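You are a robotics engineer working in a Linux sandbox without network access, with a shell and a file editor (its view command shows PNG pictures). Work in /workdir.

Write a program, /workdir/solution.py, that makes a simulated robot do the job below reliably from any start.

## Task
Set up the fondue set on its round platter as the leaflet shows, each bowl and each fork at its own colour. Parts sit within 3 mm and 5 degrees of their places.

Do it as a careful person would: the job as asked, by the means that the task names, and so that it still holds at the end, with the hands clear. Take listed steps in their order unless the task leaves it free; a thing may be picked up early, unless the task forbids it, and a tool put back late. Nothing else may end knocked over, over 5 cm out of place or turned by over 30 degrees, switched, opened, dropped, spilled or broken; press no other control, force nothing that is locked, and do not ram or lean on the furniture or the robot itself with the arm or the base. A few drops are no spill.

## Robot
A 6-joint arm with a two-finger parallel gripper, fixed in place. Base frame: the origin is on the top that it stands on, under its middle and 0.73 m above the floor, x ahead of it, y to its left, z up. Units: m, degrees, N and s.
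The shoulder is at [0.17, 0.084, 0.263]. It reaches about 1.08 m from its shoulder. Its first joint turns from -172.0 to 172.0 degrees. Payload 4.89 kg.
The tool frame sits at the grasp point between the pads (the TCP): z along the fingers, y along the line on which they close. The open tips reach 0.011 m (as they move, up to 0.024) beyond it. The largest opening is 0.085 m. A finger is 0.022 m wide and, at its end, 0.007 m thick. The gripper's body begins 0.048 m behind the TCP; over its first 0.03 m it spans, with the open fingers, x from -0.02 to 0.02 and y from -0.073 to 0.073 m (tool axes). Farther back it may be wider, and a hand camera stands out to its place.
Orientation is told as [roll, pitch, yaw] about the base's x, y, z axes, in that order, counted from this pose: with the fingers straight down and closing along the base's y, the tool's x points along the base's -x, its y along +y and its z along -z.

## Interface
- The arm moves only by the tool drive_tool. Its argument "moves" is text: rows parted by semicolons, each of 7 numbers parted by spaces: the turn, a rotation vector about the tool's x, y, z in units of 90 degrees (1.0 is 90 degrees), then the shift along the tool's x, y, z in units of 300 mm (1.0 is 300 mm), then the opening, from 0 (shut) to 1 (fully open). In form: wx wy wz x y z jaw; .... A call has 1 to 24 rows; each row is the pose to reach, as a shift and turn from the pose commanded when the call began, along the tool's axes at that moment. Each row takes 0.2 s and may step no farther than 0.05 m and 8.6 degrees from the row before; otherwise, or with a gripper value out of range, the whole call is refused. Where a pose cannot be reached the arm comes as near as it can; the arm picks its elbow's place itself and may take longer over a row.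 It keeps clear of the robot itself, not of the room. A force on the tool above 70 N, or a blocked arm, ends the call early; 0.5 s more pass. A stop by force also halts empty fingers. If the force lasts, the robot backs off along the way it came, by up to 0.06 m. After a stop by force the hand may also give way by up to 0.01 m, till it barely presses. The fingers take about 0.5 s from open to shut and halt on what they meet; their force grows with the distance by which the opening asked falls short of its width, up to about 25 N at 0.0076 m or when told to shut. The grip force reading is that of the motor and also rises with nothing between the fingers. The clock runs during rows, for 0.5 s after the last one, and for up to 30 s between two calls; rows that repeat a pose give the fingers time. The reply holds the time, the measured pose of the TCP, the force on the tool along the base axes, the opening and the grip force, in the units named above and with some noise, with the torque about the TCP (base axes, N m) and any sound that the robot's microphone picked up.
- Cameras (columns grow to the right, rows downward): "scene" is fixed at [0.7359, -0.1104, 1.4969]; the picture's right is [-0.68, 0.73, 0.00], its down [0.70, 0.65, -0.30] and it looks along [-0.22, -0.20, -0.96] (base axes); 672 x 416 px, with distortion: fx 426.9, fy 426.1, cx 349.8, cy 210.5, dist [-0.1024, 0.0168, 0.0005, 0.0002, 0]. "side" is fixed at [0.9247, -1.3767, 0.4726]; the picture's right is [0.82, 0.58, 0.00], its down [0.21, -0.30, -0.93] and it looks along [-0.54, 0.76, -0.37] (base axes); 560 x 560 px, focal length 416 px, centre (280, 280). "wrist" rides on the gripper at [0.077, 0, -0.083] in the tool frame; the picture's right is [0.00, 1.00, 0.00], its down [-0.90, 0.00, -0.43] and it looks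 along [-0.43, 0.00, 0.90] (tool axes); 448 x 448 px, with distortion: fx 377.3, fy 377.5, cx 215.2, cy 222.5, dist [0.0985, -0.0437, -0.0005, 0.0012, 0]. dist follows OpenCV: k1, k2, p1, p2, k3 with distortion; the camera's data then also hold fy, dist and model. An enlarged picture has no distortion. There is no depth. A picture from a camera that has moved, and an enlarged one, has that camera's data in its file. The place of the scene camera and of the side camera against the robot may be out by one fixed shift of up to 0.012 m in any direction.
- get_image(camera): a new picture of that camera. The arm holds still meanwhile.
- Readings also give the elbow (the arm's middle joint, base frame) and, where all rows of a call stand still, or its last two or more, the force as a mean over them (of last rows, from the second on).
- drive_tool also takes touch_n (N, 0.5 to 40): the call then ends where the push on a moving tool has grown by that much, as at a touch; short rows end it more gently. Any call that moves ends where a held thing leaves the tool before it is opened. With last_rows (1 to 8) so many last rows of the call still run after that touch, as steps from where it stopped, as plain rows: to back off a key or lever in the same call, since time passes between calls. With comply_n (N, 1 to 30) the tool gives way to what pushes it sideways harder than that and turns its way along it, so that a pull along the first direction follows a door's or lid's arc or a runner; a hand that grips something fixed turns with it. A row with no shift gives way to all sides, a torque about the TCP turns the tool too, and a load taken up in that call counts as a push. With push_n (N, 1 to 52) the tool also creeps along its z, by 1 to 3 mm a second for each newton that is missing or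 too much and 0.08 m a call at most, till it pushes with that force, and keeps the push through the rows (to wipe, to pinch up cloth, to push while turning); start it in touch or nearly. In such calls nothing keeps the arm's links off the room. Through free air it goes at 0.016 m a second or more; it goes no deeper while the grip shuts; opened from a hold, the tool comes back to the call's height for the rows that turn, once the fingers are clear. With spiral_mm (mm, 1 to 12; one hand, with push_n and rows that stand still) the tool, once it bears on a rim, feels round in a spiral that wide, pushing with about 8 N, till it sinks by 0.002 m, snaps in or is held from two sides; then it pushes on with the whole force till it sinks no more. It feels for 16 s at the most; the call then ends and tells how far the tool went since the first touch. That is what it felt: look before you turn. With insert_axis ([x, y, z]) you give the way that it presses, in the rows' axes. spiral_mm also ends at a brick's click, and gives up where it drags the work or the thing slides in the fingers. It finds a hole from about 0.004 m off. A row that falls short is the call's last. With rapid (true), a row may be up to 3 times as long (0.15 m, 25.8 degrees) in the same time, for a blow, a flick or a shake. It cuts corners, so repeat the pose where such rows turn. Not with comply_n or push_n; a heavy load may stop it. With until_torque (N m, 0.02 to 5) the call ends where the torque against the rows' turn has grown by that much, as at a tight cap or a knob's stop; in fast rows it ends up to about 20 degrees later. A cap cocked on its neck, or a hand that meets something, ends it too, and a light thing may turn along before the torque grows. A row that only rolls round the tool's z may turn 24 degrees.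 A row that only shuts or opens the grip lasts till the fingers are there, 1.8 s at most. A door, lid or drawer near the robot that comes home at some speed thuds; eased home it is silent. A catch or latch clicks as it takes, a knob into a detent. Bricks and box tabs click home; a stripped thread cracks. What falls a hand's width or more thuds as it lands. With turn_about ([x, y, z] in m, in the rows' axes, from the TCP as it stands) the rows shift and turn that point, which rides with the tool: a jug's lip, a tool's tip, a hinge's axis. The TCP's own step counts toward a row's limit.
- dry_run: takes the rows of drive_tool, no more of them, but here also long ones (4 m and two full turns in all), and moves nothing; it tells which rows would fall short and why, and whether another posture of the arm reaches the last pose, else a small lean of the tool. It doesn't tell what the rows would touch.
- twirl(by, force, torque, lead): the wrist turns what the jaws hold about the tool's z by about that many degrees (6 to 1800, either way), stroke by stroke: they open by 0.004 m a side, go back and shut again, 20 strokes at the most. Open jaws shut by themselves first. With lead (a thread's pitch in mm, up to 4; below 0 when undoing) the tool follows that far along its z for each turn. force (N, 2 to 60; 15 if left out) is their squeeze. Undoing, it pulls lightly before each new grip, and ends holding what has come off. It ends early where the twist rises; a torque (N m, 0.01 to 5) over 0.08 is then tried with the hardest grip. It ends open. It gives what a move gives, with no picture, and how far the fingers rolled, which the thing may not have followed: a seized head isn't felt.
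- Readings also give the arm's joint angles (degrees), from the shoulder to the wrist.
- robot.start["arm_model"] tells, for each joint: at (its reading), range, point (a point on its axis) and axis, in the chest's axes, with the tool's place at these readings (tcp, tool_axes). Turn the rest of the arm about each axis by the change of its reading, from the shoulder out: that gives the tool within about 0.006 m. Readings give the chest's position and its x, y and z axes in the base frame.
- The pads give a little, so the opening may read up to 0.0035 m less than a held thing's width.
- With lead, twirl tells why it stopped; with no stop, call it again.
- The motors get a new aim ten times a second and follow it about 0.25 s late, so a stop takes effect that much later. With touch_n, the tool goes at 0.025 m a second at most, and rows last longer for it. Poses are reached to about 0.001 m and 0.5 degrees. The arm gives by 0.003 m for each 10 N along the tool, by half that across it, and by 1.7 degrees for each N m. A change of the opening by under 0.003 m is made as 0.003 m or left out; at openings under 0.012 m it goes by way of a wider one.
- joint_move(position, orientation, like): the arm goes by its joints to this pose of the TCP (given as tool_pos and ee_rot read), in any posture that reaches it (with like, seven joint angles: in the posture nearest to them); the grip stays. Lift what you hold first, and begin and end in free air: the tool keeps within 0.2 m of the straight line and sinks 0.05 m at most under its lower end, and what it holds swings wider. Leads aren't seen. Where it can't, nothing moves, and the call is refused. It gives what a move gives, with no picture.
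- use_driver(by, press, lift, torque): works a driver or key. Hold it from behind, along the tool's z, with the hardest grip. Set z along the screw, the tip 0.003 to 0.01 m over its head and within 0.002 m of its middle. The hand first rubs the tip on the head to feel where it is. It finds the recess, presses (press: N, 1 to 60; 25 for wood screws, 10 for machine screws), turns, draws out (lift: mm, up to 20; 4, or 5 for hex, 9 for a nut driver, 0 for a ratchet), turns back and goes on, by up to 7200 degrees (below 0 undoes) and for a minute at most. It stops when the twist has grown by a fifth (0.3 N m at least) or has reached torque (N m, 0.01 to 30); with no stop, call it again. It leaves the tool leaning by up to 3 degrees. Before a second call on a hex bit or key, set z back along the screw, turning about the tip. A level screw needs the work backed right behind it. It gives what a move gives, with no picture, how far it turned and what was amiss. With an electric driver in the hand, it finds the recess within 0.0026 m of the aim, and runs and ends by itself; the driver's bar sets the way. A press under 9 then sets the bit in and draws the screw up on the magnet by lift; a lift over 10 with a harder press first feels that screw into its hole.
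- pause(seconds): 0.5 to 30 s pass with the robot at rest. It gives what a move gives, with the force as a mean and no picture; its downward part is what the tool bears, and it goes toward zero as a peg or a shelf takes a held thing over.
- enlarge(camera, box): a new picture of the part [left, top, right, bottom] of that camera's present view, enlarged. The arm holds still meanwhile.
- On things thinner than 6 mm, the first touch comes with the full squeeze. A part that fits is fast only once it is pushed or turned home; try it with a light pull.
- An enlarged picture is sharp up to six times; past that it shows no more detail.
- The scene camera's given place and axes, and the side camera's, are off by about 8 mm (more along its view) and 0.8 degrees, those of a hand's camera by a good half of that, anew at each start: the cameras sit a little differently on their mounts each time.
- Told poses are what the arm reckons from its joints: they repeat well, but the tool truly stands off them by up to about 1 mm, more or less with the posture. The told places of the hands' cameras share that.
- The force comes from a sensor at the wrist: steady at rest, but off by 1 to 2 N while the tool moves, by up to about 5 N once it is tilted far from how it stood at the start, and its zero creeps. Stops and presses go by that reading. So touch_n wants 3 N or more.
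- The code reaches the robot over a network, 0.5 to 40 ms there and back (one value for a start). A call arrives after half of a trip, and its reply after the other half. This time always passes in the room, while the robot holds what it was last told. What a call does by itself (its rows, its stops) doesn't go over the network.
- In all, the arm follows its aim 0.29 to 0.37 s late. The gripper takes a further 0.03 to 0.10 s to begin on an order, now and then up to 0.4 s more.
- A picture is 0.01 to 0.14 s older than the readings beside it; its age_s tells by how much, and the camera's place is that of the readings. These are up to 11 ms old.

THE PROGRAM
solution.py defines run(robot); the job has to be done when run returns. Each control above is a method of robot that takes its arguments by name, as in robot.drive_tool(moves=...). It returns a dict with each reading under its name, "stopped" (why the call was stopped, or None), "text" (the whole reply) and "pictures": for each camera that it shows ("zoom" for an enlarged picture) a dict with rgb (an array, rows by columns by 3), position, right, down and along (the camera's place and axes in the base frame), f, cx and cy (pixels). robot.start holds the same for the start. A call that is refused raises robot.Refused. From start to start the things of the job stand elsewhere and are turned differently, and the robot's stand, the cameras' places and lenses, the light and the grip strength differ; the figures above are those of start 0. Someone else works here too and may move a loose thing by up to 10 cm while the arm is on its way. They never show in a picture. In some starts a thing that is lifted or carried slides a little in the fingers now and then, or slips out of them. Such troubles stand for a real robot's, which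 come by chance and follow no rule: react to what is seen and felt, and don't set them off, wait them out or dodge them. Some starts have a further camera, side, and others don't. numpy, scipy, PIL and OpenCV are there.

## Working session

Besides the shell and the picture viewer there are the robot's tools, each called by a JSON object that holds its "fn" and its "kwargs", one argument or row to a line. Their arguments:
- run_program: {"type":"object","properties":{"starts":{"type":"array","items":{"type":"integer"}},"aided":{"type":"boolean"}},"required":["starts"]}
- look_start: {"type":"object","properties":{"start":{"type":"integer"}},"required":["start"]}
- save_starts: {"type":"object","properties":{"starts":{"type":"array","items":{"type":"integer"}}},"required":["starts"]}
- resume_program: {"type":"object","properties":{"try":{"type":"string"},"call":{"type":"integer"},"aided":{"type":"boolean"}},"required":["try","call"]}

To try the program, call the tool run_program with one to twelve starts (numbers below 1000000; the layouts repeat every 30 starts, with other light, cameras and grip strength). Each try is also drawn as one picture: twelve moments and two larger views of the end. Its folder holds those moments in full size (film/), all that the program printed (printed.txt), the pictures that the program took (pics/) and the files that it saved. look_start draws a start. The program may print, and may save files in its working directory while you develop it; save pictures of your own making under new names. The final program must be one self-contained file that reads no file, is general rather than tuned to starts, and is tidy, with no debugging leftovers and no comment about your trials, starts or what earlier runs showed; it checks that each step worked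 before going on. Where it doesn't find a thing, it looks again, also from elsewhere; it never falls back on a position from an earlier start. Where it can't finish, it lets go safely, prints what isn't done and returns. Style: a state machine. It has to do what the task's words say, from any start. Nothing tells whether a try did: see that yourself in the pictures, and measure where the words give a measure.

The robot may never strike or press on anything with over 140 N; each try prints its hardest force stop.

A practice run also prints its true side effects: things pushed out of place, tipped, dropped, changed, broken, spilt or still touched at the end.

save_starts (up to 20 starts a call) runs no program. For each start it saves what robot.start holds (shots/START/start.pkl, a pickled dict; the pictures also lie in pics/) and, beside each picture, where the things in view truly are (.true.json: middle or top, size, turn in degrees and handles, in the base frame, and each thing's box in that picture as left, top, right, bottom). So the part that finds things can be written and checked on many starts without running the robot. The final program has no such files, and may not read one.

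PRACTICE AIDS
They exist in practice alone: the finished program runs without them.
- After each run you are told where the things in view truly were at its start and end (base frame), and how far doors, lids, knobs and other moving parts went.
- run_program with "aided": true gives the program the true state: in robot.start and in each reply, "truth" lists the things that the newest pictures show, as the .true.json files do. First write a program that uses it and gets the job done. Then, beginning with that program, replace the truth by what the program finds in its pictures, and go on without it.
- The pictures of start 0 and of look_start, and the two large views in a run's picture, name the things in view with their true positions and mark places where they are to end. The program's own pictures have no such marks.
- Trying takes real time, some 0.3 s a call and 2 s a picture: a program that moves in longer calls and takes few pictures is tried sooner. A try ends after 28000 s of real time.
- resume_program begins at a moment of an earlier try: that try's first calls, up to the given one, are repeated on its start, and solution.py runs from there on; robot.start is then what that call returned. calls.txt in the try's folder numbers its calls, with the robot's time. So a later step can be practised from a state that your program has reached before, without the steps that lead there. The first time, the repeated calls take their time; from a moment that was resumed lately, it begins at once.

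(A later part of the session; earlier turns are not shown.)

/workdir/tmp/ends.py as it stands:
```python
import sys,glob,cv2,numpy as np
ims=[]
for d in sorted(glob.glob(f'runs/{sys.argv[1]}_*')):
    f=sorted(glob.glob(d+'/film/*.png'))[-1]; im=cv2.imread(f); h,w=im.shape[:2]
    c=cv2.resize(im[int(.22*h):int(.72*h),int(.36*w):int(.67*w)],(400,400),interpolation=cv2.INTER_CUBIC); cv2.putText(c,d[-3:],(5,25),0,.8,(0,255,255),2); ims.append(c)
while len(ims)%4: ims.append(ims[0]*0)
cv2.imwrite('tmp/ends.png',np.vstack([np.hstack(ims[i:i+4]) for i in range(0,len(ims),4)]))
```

```bash
cd /workdir
cat > tmp/m045.txt <<'EOF'
222|268 473 88|268 474|268 473|268 473 -152|293 433 58|269 473 -91|160 470|163 407|217 378|273 347|325 381|381 413|375 476|377 539|319 568|266 599
224|310 490 89|311 490|310 490|311 490 89|335 448 60|310 489 -91|203 488|205 425|258 395|315 364|366 396|423 429|418 492|420 554|363 584|306 616
227|310 435 93|311 435|311 435|310 434 92|332 393 62|310 435 92|203 440|197 377|253 344|306 309|360 339|419 367|418 429|425 492|369 525|319 560
229|298 476 91|299 476|299 476|298 476 91|321 435 62|298 476 152|191 479|190 416|242 385|298 350|350 382|408 410|406 473|411 536|355 568|300 602
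234|254 473 89|254 474|254 474|254 473 88|279 433 58|254 474 89|146 471|149 407|202 379|259 347|310 381|367 413|362 476|360 539|306 568|250 599
235|299 478 89|299 478|300 478|299 478 89|325 438 58|300 478 89|192 476|194 413|247 384|304 352|355 385|412 416|408 480|410 542|352 572|300 604
236|292 476 88|292 477|292 477|292 477 88|318 436 58|292 476 28|185 472|187 409|242 381|294 350|350 385|405 418|401 480|400 543|343 572|290 602
237|296 436 90|296 436|296 436|296 436 90|319 395 60|295 436 90|189 435|188 372|243 342|294 310|350 343|406 373|404 436|406 499|349 529|297 562
238|294 481 92|294 481|294 482|294 481 92|316 438 63|294 481 -88|187 486|185 423|235 390|291 355|344 386|401 413|402 477|407 539|352 572|302 607
239|288 480 90|288 480|288 479|289 480 -150|313 439 59|288 480 -30|180 479|181 417|234 386|290 354|343 386|398 417|396 479|399 542|342 572|290 606
240|288 480 90|288 480|288 480|288 480 90|312 438 61|289 479 150|180 480|180 417|233 386|289 354|342 386|399 416|396 479|399 543|342 572|290 606
241|266 470 90|267 470|267 469|267 470 -150|290 428 60|266 470 90|159 471|159 408|212 377|264 343|320 376|377 406|374 469|378 532|321 563|270 596
EOF
python3 dev/measure.py tmp/m045.txt; python3 dev/capmeasure.py 045 tmp/m045.txt; python3 tmp/ends.py 045
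```

```text
222 burner 1.0 top 0.0 stand 0.0/-0.3 pot 0.8/-0.3 ring 1.0/0.7 bowls max 0.7 forks [1.9 1.3 2.4 2.1 1.8]
224 burner 1.0 top 0.0 stand 1.0/-0.0 pot 1.1/0.9 ring 1.0/-0.1 bowls max 1.7 forks [2.8 2.9 3.1 2.3 1.9]
227 burner 1.0 top 1.0 stand 1.0/-0.8 pot 0.7/-0.8 ring 0.0/-0.8 bowls max 1.3 forks [1.3 2.1 3.3 3.3 3. ]
229 burner 1.0 top 1.0 stand 0.0/-0.5 pot 1.5/0.5 ring 0.0/0.5 bowls max 0.9 forks [2.5 3.3 2.8 2.5 1.3]
234 burner 1.0 top 1.0 stand 0.0/-0.8 pot 0.8/-0.8 ring 1.0/0.2 bowls max 0.7 forks [2.6 2.3 2.8 1.7 1.3]
235 burner 0.0 top 1.0 stand 0.0/-0.0 pot 0.9/-1.1 ring 1.0/-0.0 bowls max 1.3 forks [2.8 2.9 3.3 3.3 3.1]
236 burner 1.0 top 1.0 stand 1.0/0.2 pot 0.9/0.2 ring 0.0/0.2 bowls max 1.4 forks [1.4 2.9 1.9 1.6 2.9]
237 burner 0.0 top 0.0 stand 0.0/0.3 pot 1.2/0.3 ring 1.0/0.3 bowls max 0.8 forks [0.8 2.7 1.1 1.5 1.7]
238 burner 0.0 top 1.0 stand 0.0/-0.5 pot 0.3/0.5 ring 0.0/-0.5 bowls max 1.1 forks [2.5 2.5 1.1 1.5 2.6]
239 burner 0.0 top 1.0 stand 1.0/0.0 pot 0.3/-1.0 ring 0.0/0.0 bowls max 1.4 forks [1.9 2.  1.2 2.3 2. ]
240 burner 0.0 top 0.0 stand 0.0/-0.3 pot 0.7/0.7 ring 1.4/-0.3 bowls max 1.2 forks [1.4 1.7 2.5 2.  1.4]
241 burner 1.0 top 1.4 stand 1.0/-0.4 pot 0.4/-0.4 ring 0.0/-0.4 bowls max 0.9 forks [2.3 1.7 2.6 2.7 3.1]
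forks mean 2.22 sd 0.68 max 3.3, over 3: 9 of 60
222 re:n15 c3.3 m2.8 t0.3 pu:n6 c3.5 m2.3 t0.6 wh:n4 c3.5 m1.9 t0.8 bl:n8 c3.4 m1.9 t0.8 ye:n10 c1.6 m1.1 t0.4 gr:n13 c3.4 m1.9 t0.8
224 re:n5 c3.3 m2.1 t0.6 pu:n2 c4.1 m2.3 t0.9 wh:n2 c1.1 m1.3 t0.2 bl:n5 c3.5 m1.7 t0.9 ye:n16 c3.5 m1.7 t0.9 gr:n2 c3.5 m2.0 t0.7
227 re:n14 c1.7 m1.3 t0.2 pu:n4 c4.0 m2.2 t0.9 wh:n5 c3.5 m1.9 t0.8 bl:n5 c3.6 m2.3 t0.6 ye:n4 c1.5 m1.5 t0.2 gr:n9 c3.5 m2.5 t0.5
229 re:n2 c2.8 m2.4 t0.3 pu:n12 c3.2 m2.6 t0.5 wh:n6 c1.5 m1.6 t0.2 bl:n5 c3.6 m1.8 t0.8 ye:n6 c3.9 m2.4 t0.8 gr:n5 c3.2 m2.4 t0.5
234 re:n15 c3.4 m2.1 t0.6 pu:n3 c3.6 m2.4 t0.6 wh:n6 c0.3 m1.0 t0.3 bl:n3 c1.3 m1.5 t0.1 ye:n4 c3.5 m2.0 t0.8 gr:n3 c3.4 m2.3 t0.6
235 re:n2 c3.4 m2.3 t0.7 pu:n2 c3.6 m2.0 t0.9 wh:n5 c3.4 m2.6 t0.6 bl:n2 c3.2 m2.3 t0.5 ye:n5 c3.5 m1.5 t1.0 gr:n20 c3.0 m1.4 t0.8
236 re:n32 c1.6 m1.6 t0.0 pu:n6 c3.2 m1.7 t0.7 wh:n4 c3.6 m1.9 t0.8 bl:n3 c1.5 m0.7 t0.4 ye:n3 c2.9 m3.4 t0.3 gr:n6 c1.4 m1.2 t0.1
237 re:n5 c1.0 m1.1 t0.1 pu:n5 c3.3 m2.1 t0.6 wh:n5 c1.6 m1.0 t0.3 bl:n4 c2.1 m1.1 t0.5 ye:n4 c3.0 m2.4 t0.4 gr:n30 c2.0 m1.6 t0.3
238 re:n48 c4.1 m3.6 t0.3 pu:n2 c3.7 m2.8 t0.5 wh:n7 c3.4 m2.8 t0.3 bl:n10 c1.7 m0.9 t0.4 ye:n12 c3.4 m1.9 t0.8 gr:n5 c1.8 m1.0 t0.5
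239 re:n7 c3.2 m2.4 t0.4 pu:n17 c1.9 m2.1 t0.1 wh:n3 c2.8 m2.1 t0.4 bl:n7 c3.1 m3.1 t0.6 ye:n5 c2.8 m2.2 t0.3 gr:n14 c1.6 m1.3 t0.3
240 re:n9 c1.4 m1.0 t0.2 pu:n9 c3.5 m2.6 t0.5 wh:n5 c3.4 m1.7 t0.8 bl:n12 c3.4 m1.9 t0.8 ye:n13 c1.6 m1.1 t0.4 gr:n6 c3.7 m2.1 t0.9
241 re:n6 c3.1 m2.6 t0.3 pu:n4 c3.1 m2.6 t0.3 wh:n3 c3.0 m2.3 t0.4 bl:n8 c3.3 m2.3 t0.5 ye:n9 c1.3 m1.5 t0.3 gr:n4 c3.3 m2.4 t0.4
```

View /workdir/tmp/ends.png

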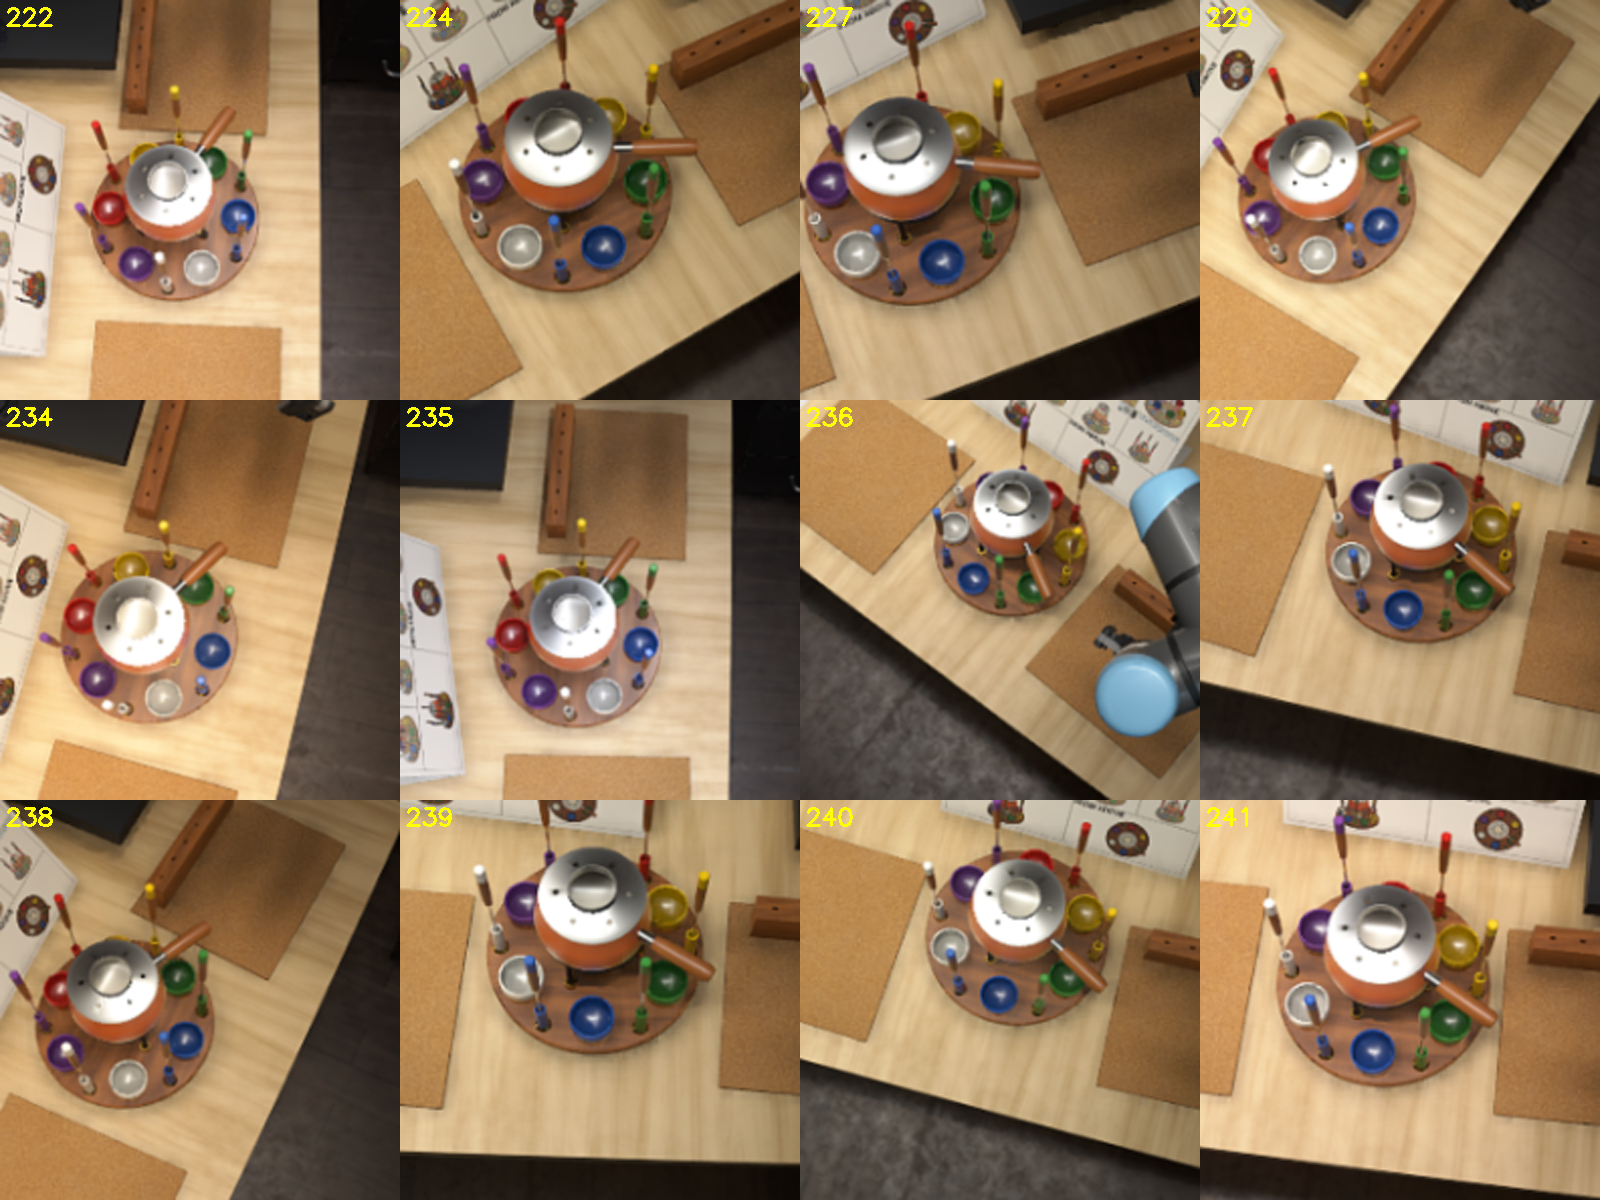

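```bash
cd /workdir && cmp solution.py tmp/solution_045.py && echo same && wc -l solution.py src/*.py
```

```text
same
  2036 solution.py
   107 src/a_geometry.py
   115 src/b_parts.py
   257 src/c_arm.py
    74 src/d_grasp.py
   158 src/e_shapes.py
   262 src/f_vision.py
   324 src/g_scene.py
   739 src/h_task.py
  4072 total
```

```bash
cd /workdir && ls . dev tmp | head -150 && cat dev/measure.py && python3 dev/measure.py tmp/m045.txt
```

```text
.:
__pycache__
dev
pics
runs
shots
solution.py
src
start0
tmp
trace.txt

dev:
build.py
bundle.py
capmeasure.py
capseq.py
data.py
endtruth.py
exp_fork.py
exp_nudge.py
exp_shift.py
exp_wall.py
explib.py
fit.py
forkend.py
forkeval.py
forkset.py
m_plat.py
measure.py
mkexp.py
mont.py
phys.py
prof.py
resume.py
spy.py
sub.py
summ.py
trace.py

tmp:
A.npy
a.png
a124.py
b.png
b1.py
b2.py
b3.py
b4.py
c.png
c1.py
cams.pkl
caps042.pkl
caps044.pkl
caps045.pkl
capseq042.pkl
carry.pkl
carry1.py
cast.py
col.py
d174.py
d191.py
d191o.py
data_old.py
drift.py
drift2.py
e1.py
e2.py
e3.py
e4.py
ed.py
edges.pkl
edit43.py
edit44.py
edit45.py
ends.png
ends.py
fake.py
fall.py
fk.py
forkset.pkl
forkset.py
ft.py
fy.npy
fy.py
gr.py
l.py
l2.py
late.py
log.pkl
m.png
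m033.txt
m042.txt
m043.txt
m044.txt
m045.txt
m1.py
m2.png
mkcarry.py
mkspots.py
o1.txt
o2.txt
p1.py
p2.py
p3.py
p4.py
plat.pkl
plat2.pkl
q1.py
r1.py
reg.npy
reg.py
rel.py
rel.txt
rel36.txt
s1.py
s2.py
s3.py
s4.py
scenes0.png
scenes1.png
scenes2.png
seat.pkl
seat1.py
ser.py
slides.py
solution_033.py
solution_039.py
solution_041.py
solution_042.py
solution_044.py
solution_045.py
sp1.py
sp2.py
sp3.py
sp4.py
sp5.py
sp6.py
spots.pkl
src_021
src_022
src_023
src_025
src_031
src_033
src_036
src_038
src_039
src_041
"""measure.py FILE: lines 'start | platter x y yaw | burner | top | stand x y yaw | pot x y yaw | ring x y yaw | then bowl,fork for red yellow green blue white' in mm (y without sign)"""
import sys,numpy as np
SEAT=dict(red=90,yellow=30,green=330,blue=270,white=210); TUBE=dict(red=60,yellow=0,green=300,blue=240,white=180)
pol=lambda r,a:r*np.array([np.cos(np.radians(a)),np.sin(np.radians(a))]); wrap=lambda a,p:(a+p/2)%p-p/2; F=[]
for line in open(sys.argv[1]):
    f=[np.array(x.split(),float) for x in line.split('|')]; xy=lambda v:v[:2]*[1,-1]; c=xy(f[1]); bowls=[xy(f[7+2*i]) for i in range(5)]; forks=[xy(f[8+2*i]) for i in range(5)]
    yaw=min(f[1][2]+np.linspace(-.5,.5,21),key=lambda y:sum(np.sum((b-c-pol(107.7,y+a))**2) for b,a in zip(bowls,SEAT.values())))
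    d=lambda p,g:np.linalg.norm(p-g)
    fo=[d(p,c+pol(125.7,yaw+a)) for p,a in zip(forks,TUBE.values())]; F+=fo
    print(int(f[0][0]),'burner %.1f top %.1f stand %.1f/%.1f pot %.1f/%.1f ring %.1f/%.1f'%(d(xy(f[2]),c),d(xy(f[3]),c),d(xy(f[4]),c),wrap(f[4][2]-yaw,120),d(xy(f[5])-pol(48,f[5][2]),c),wrap(f[5][2]-yaw+30,360),d(xy(f[6]),c),wrap(f[6][2]-yaw,60)),
      'bowls max %.1f'%max(d(b,c+pol(107.7,yaw+a)) for b,a in zip(bowls,SEAT.values())),'forks',np.round(fo,1))
print('forks mean %.2f sd %.2f max %.1f, over 3: %d of %d'%(np.mean(F),np.std(F),max(F),sum(np.array(F)>3),len(F)))
222 burner 1.0 top 0.0 stand 0.0/-0.3 pot 0.8/-0.3 ring 1.0/0.7 bowls max 0.7 forks [1.9 1.3 2.4 2.1 1.8]
224 burner 1.0 top 0.0 stand 1.0/-0.0 pot 1.1/0.9 ring 1.0/-0.1 bowls max 1.7 forks [2.8 2.9 3.1 2.3 1.9]
227 burner 1.0 top 1.0 stand 1.0/-0.8 pot 0.7/-0.8 ring 0.0/-0.8 bowls max 1.3 forks [1.3 2.1 3.3 3.3 3. ]
229 burner 1.0 top 1.0 stand 0.0/-0.5 pot 1.5/0.5 ring 0.0/0.5 bowls max 0.9 forks [2.5 3.3 2.8 2.5 1.3]
234 burner 1.0 top 1.0 stand 0.0/-0.8 pot 0.8/-0.8 ring 1.0/0.2 bowls max 0.7 forks [2.6 2.3 2.8 1.7 1.3]
235 burner 0.0 top 1.0 stand 0.0/-0.0 pot 0.9/-1.1 ring 1.0/-0.0 bowls max 1.3 forks [2.8 2.9 3.3 3.3 3.1]
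236 burner 1.0 top 1.0 stand 1.0/0.2 pot 0.9/0.2 ring 0.0/0.2 bowls max 1.4 forks [1.4 2.9 1.9 1.6 2.9]
237 burner 0.0 top 0.0 stand 0.0/0.3 pot 1.2/0.3 ring 1.0/0.3 bowls max 0.8 forks [0.8 2.7 1.1 1.5 1.7]
238 burner 0.0 top 1.0 stand 0.0/-0.5 pot 0.3/0.5 ring 0.0/-0.5 bowls max 1.1 forks [2.5 2.5 1.1 1.5 2.6]
239 burner 0.0 top 1.0 stand 1.0/0.0 pot 0.3/-1.0 ring 0.0/0.0 bowls max 1.4 forks [1.9 2.  1.2 2.3 2. ]
240 burner 0.0 top 0.0 stand 0.0/-0.3 pot 0.7/0.7 ring 1.4/-0.3 bowls max 1.2 forks [1.4 1.7 2.5 2.  1.4]
241 burner 1.0 top 1.4 stand 1.0/-0.4 pot 0.4/-0.4 ring 0.0/-0.4 bowls max 0.9 forks [2.3 1.7 2.6 2.7 3.1]
forks mean 2.22 sd 0.68 max 3.3, over 3: 9 of 60
```

```bash
cd /workdir && cat dev/capmeasure.py && python3 dev/capmeasure.py 045 tmp/m045.txt 2>&1 | tail -30; ls runs | tail -15; ls runs/045_start227; ls runs/045_start227/pics | wc -l
```

```text
"""capmeasure.py RUN MFILE: the forks' end offsets, from the tries' own wrist pictures"""
exec(open('dev/data.py').read())
import json,re
MOUNT=told_pose(dict(position=[0.077,0,-0.083],right=[0,1,0],down=[-.9,0,-.43],along=[-.43,0,.9]))
out=[]
for line in open(sys.argv[2]):
    f=[np.array(x.split(),float) for x in line.split('|')]; start=int(f[0][0])
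    d=f'runs/{sys.argv[1]}_start{start}/pics/'
    files=sorted(glob.glob(d+'*_wrist.json'),key=lambda f:int(f.split('/')[-1].split('_')[0]))
    P=[json.load(open(x)) for x in files]; cam=Camera(MOUNT)
    def V(i,gap): return View({**P[i],'rgb':cv2.imread(files[i][:-4]+'png')[...,::-1]},gap,cam)
    S=Scene(); end=spun(f[1][2],(f[1][0]/1e3,-f[1][1]/1e3,0)); S.rack.pose=spun(0,(.3,0,0))
    early=[V(i,.085) for i in range(4,11)]
    S.platter.pose=None; S.search(S.platter,early[:1],end[:3,3],.15,LIKELY) or S.search(S.platter,early[1:2],end[:3,3],.15,LIKELY)
    early=[v for v in early if S.rate(S.platter,S.platter.pose,[v])[1]>.5]
    S.calibrate(cam,early)
    S.platter.pose=end
    for p in S.parts: p.pose=S.goal(p); p.is_set=True; p.in_doubt=False
    S.platter.in_doubt=False; row=[]
    for colour in TUBE_ANGLE:
        fork=[p for p in S.of_kind('fork') if p.colour==colour][0]; top=top_of('fork',end@fork.place_on_platter())
        def aimed(p):
            r=top-p['position']; a=np.array(p['along']); return .12<r@a<.3 and norm(r-(r@a)*a)<.014 and a[2]<-.7
        idx=[i for i,p in enumerate(P) if aimed(p)]
        pairs=[(a,b) for a,b in zip(idx,idx[1:]) if b==a+1 and np.array(P[a]['right'])@P[b]['right']<.8]
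        if not pairs: row.append((colour,None)); continue
        vs=[V(i,GRIPS['fork'][1]) for i in pairs[-1]]
        S.platter.pose=end; okp=S.follow(S.platter,vs); fork.pose=S.goal(fork); ok=S.follow(fork,vs)
        g=S.goal(fork); cap=(top_of('fork',fork.pose)-top_of('fork',g))[:2]*1e3
        mid=(middle_of('fork',fork.pose)-middle_of('fork',g))[:2]*1e3
        tr=None
        order=['red','yellow','green','blue','white']
        if colour in order: tr=(f[8+2*order.index(colour)]*[1,-1]-g[:2,3]*1e3)
        row.append((colour,len(pairs),ok and okp,cap,mid,tilt_of(fork.pose),tr)); out.append((start,*row[-1],yaw_of(S.platter.pose)))
    print(start,' '.join(f"{r[0][:2]}:--" if r[1] is None else f"{r[0][:2]}:n{r[1]}{'' if r[2] else '!'} c{norm(r[3]):.1f} m{norm(r[4]):.1f} t{r[5]:.1f}" for r in row),flush=True)
pickle.dump(out,open(f'tmp/caps{sys.argv[1]}.pkl','wb'))
222 re:n15 c3.3 m2.8 t0.3 pu:n6 c3.5 m2.3 t0.6 wh:n4 c3.5 m1.9 t0.8 bl:n8 c3.4 m1.9 t0.8 ye:n10 c1.6 m1.1 t0.4 gr:n13 c3.4 m1.9 t0.8
224 re:n5 c3.3 m2.1 t0.6 pu:n2 c4.1 m2.3 t0.9 wh:n2 c1.1 m1.3 t0.2 bl:n5 c3.5 m1.7 t0.9 ye:n16 c3.5 m1.7 t0.9 gr:n2 c3.5 m2.0 t0.7
227 re:n14 c1.7 m1.3 t0.2 pu:n4 c4.0 m2.2 t0.9 wh:n5 c3.5 m1.9 t0.8 bl:n5 c3.6 m2.3 t0.6 ye:n4 c1.5 m1.5 t0.2 gr:n9 c3.5 m2.5 t0.5
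229 re:n2 c2.8 m2.4 t0.3 pu:n12 c3.2 m2.6 t0.5 wh:n6 c1.5 m1.6 t0.2 bl:n5 c3.6 m1.8 t0.8 ye:n6 c3.9 m2.4 t0.8 gr:n5 c3.2 m2.4 t0.5
234 re:n15 c3.4 m2.1 t0.6 pu:n3 c3.6 m2.4 t0.6 wh:n6 c0.3 m1.0 t0.3 bl:n3 c1.3 m1.5 t0.1 ye:n4 c3.5 m2.0 t0.8 gr:n3 c3.4 m2.3 t0.6
235 re:n2 c3.4 m2.3 t0.7 pu:n2 c3.6 m2.0 t0.9 wh:n5 c3.4 m2.6 t0.6 bl:n2 c3.2 m2.3 t0.5 ye:n5 c3.5 m1.5 t1.0 gr:n20 c3.0 m1.4 t0.8
236 re:n32 c1.6 m1.6 t0.0 pu:n6 c3.2 m1.7 t0.7 wh:n4 c3.6 m1.9 t0.8 bl:n3 c1.5 m0.7 t0.4 ye:n3 c2.9 m3.4 t0.3 gr:n6 c1.4 m1.2 t0.1
237 re:n5 c1.0 m1.1 t0.1 pu:n5 c3.3 m2.1 t0.6 wh:n5 c1.6 m1.0 t0.3 bl:n4 c2.1 m1.1 t0.5 ye:n4 c3.0 m2.4 t0.4 gr:n30 c2.0 m1.6 t0.3
238 re:n48 c4.1 m3.6 t0.3 pu:n2 c3.7 m2.8 t0.5 wh:n7 c3.4 m2.8 t0.3 bl:n10 c1.7 m0.9 t0.4 ye:n12 c3.4 m1.9 t0.8 gr:n5 c1.8 m1.0 t0.5
239 re:n7 c3.2 m2.4 t0.4 pu:n17 c1.9 m2.1 t0.1 wh:n3 c2.8 m2.1 t0.4 bl:n7 c3.1 m3.1 t0.6 ye:n5 c2.8 m2.2 t0.3 gr:n14 c1.6 m1.3 t0.3
240 re:n9 c1.4 m1.0 t0.2 pu:n9 c3.5 m2.6 t0.5 wh:n5 c3.4 m1.7 t0.8 bl:n12 c3.4 m1.9 t0.8 ye:n13 c1.6 m1.1 t0.4 gr:n6 c3.7 m2.1 t0.9
241 re:n6 c3.1 m2.6 t0.3 pu:n4 c3.1 m2.6 t0.3 wh:n3 c3.0 m2.3 t0.4 bl:n8 c3.3 m2.3 t0.5 ye:n9 c1.3 m1.5 t0.3 gr:n4 c3.3 m2.4 t0.4
044_start221
044_start222
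044_start223
045_start222
045_start224
045_start227
045_start229
045_start234
045_start235
045_start236
045_start237
045_start238
045_start239
045_start240
045_start241
calls.txt
film
film.png
pics
printed.txt
solution.py
542
```

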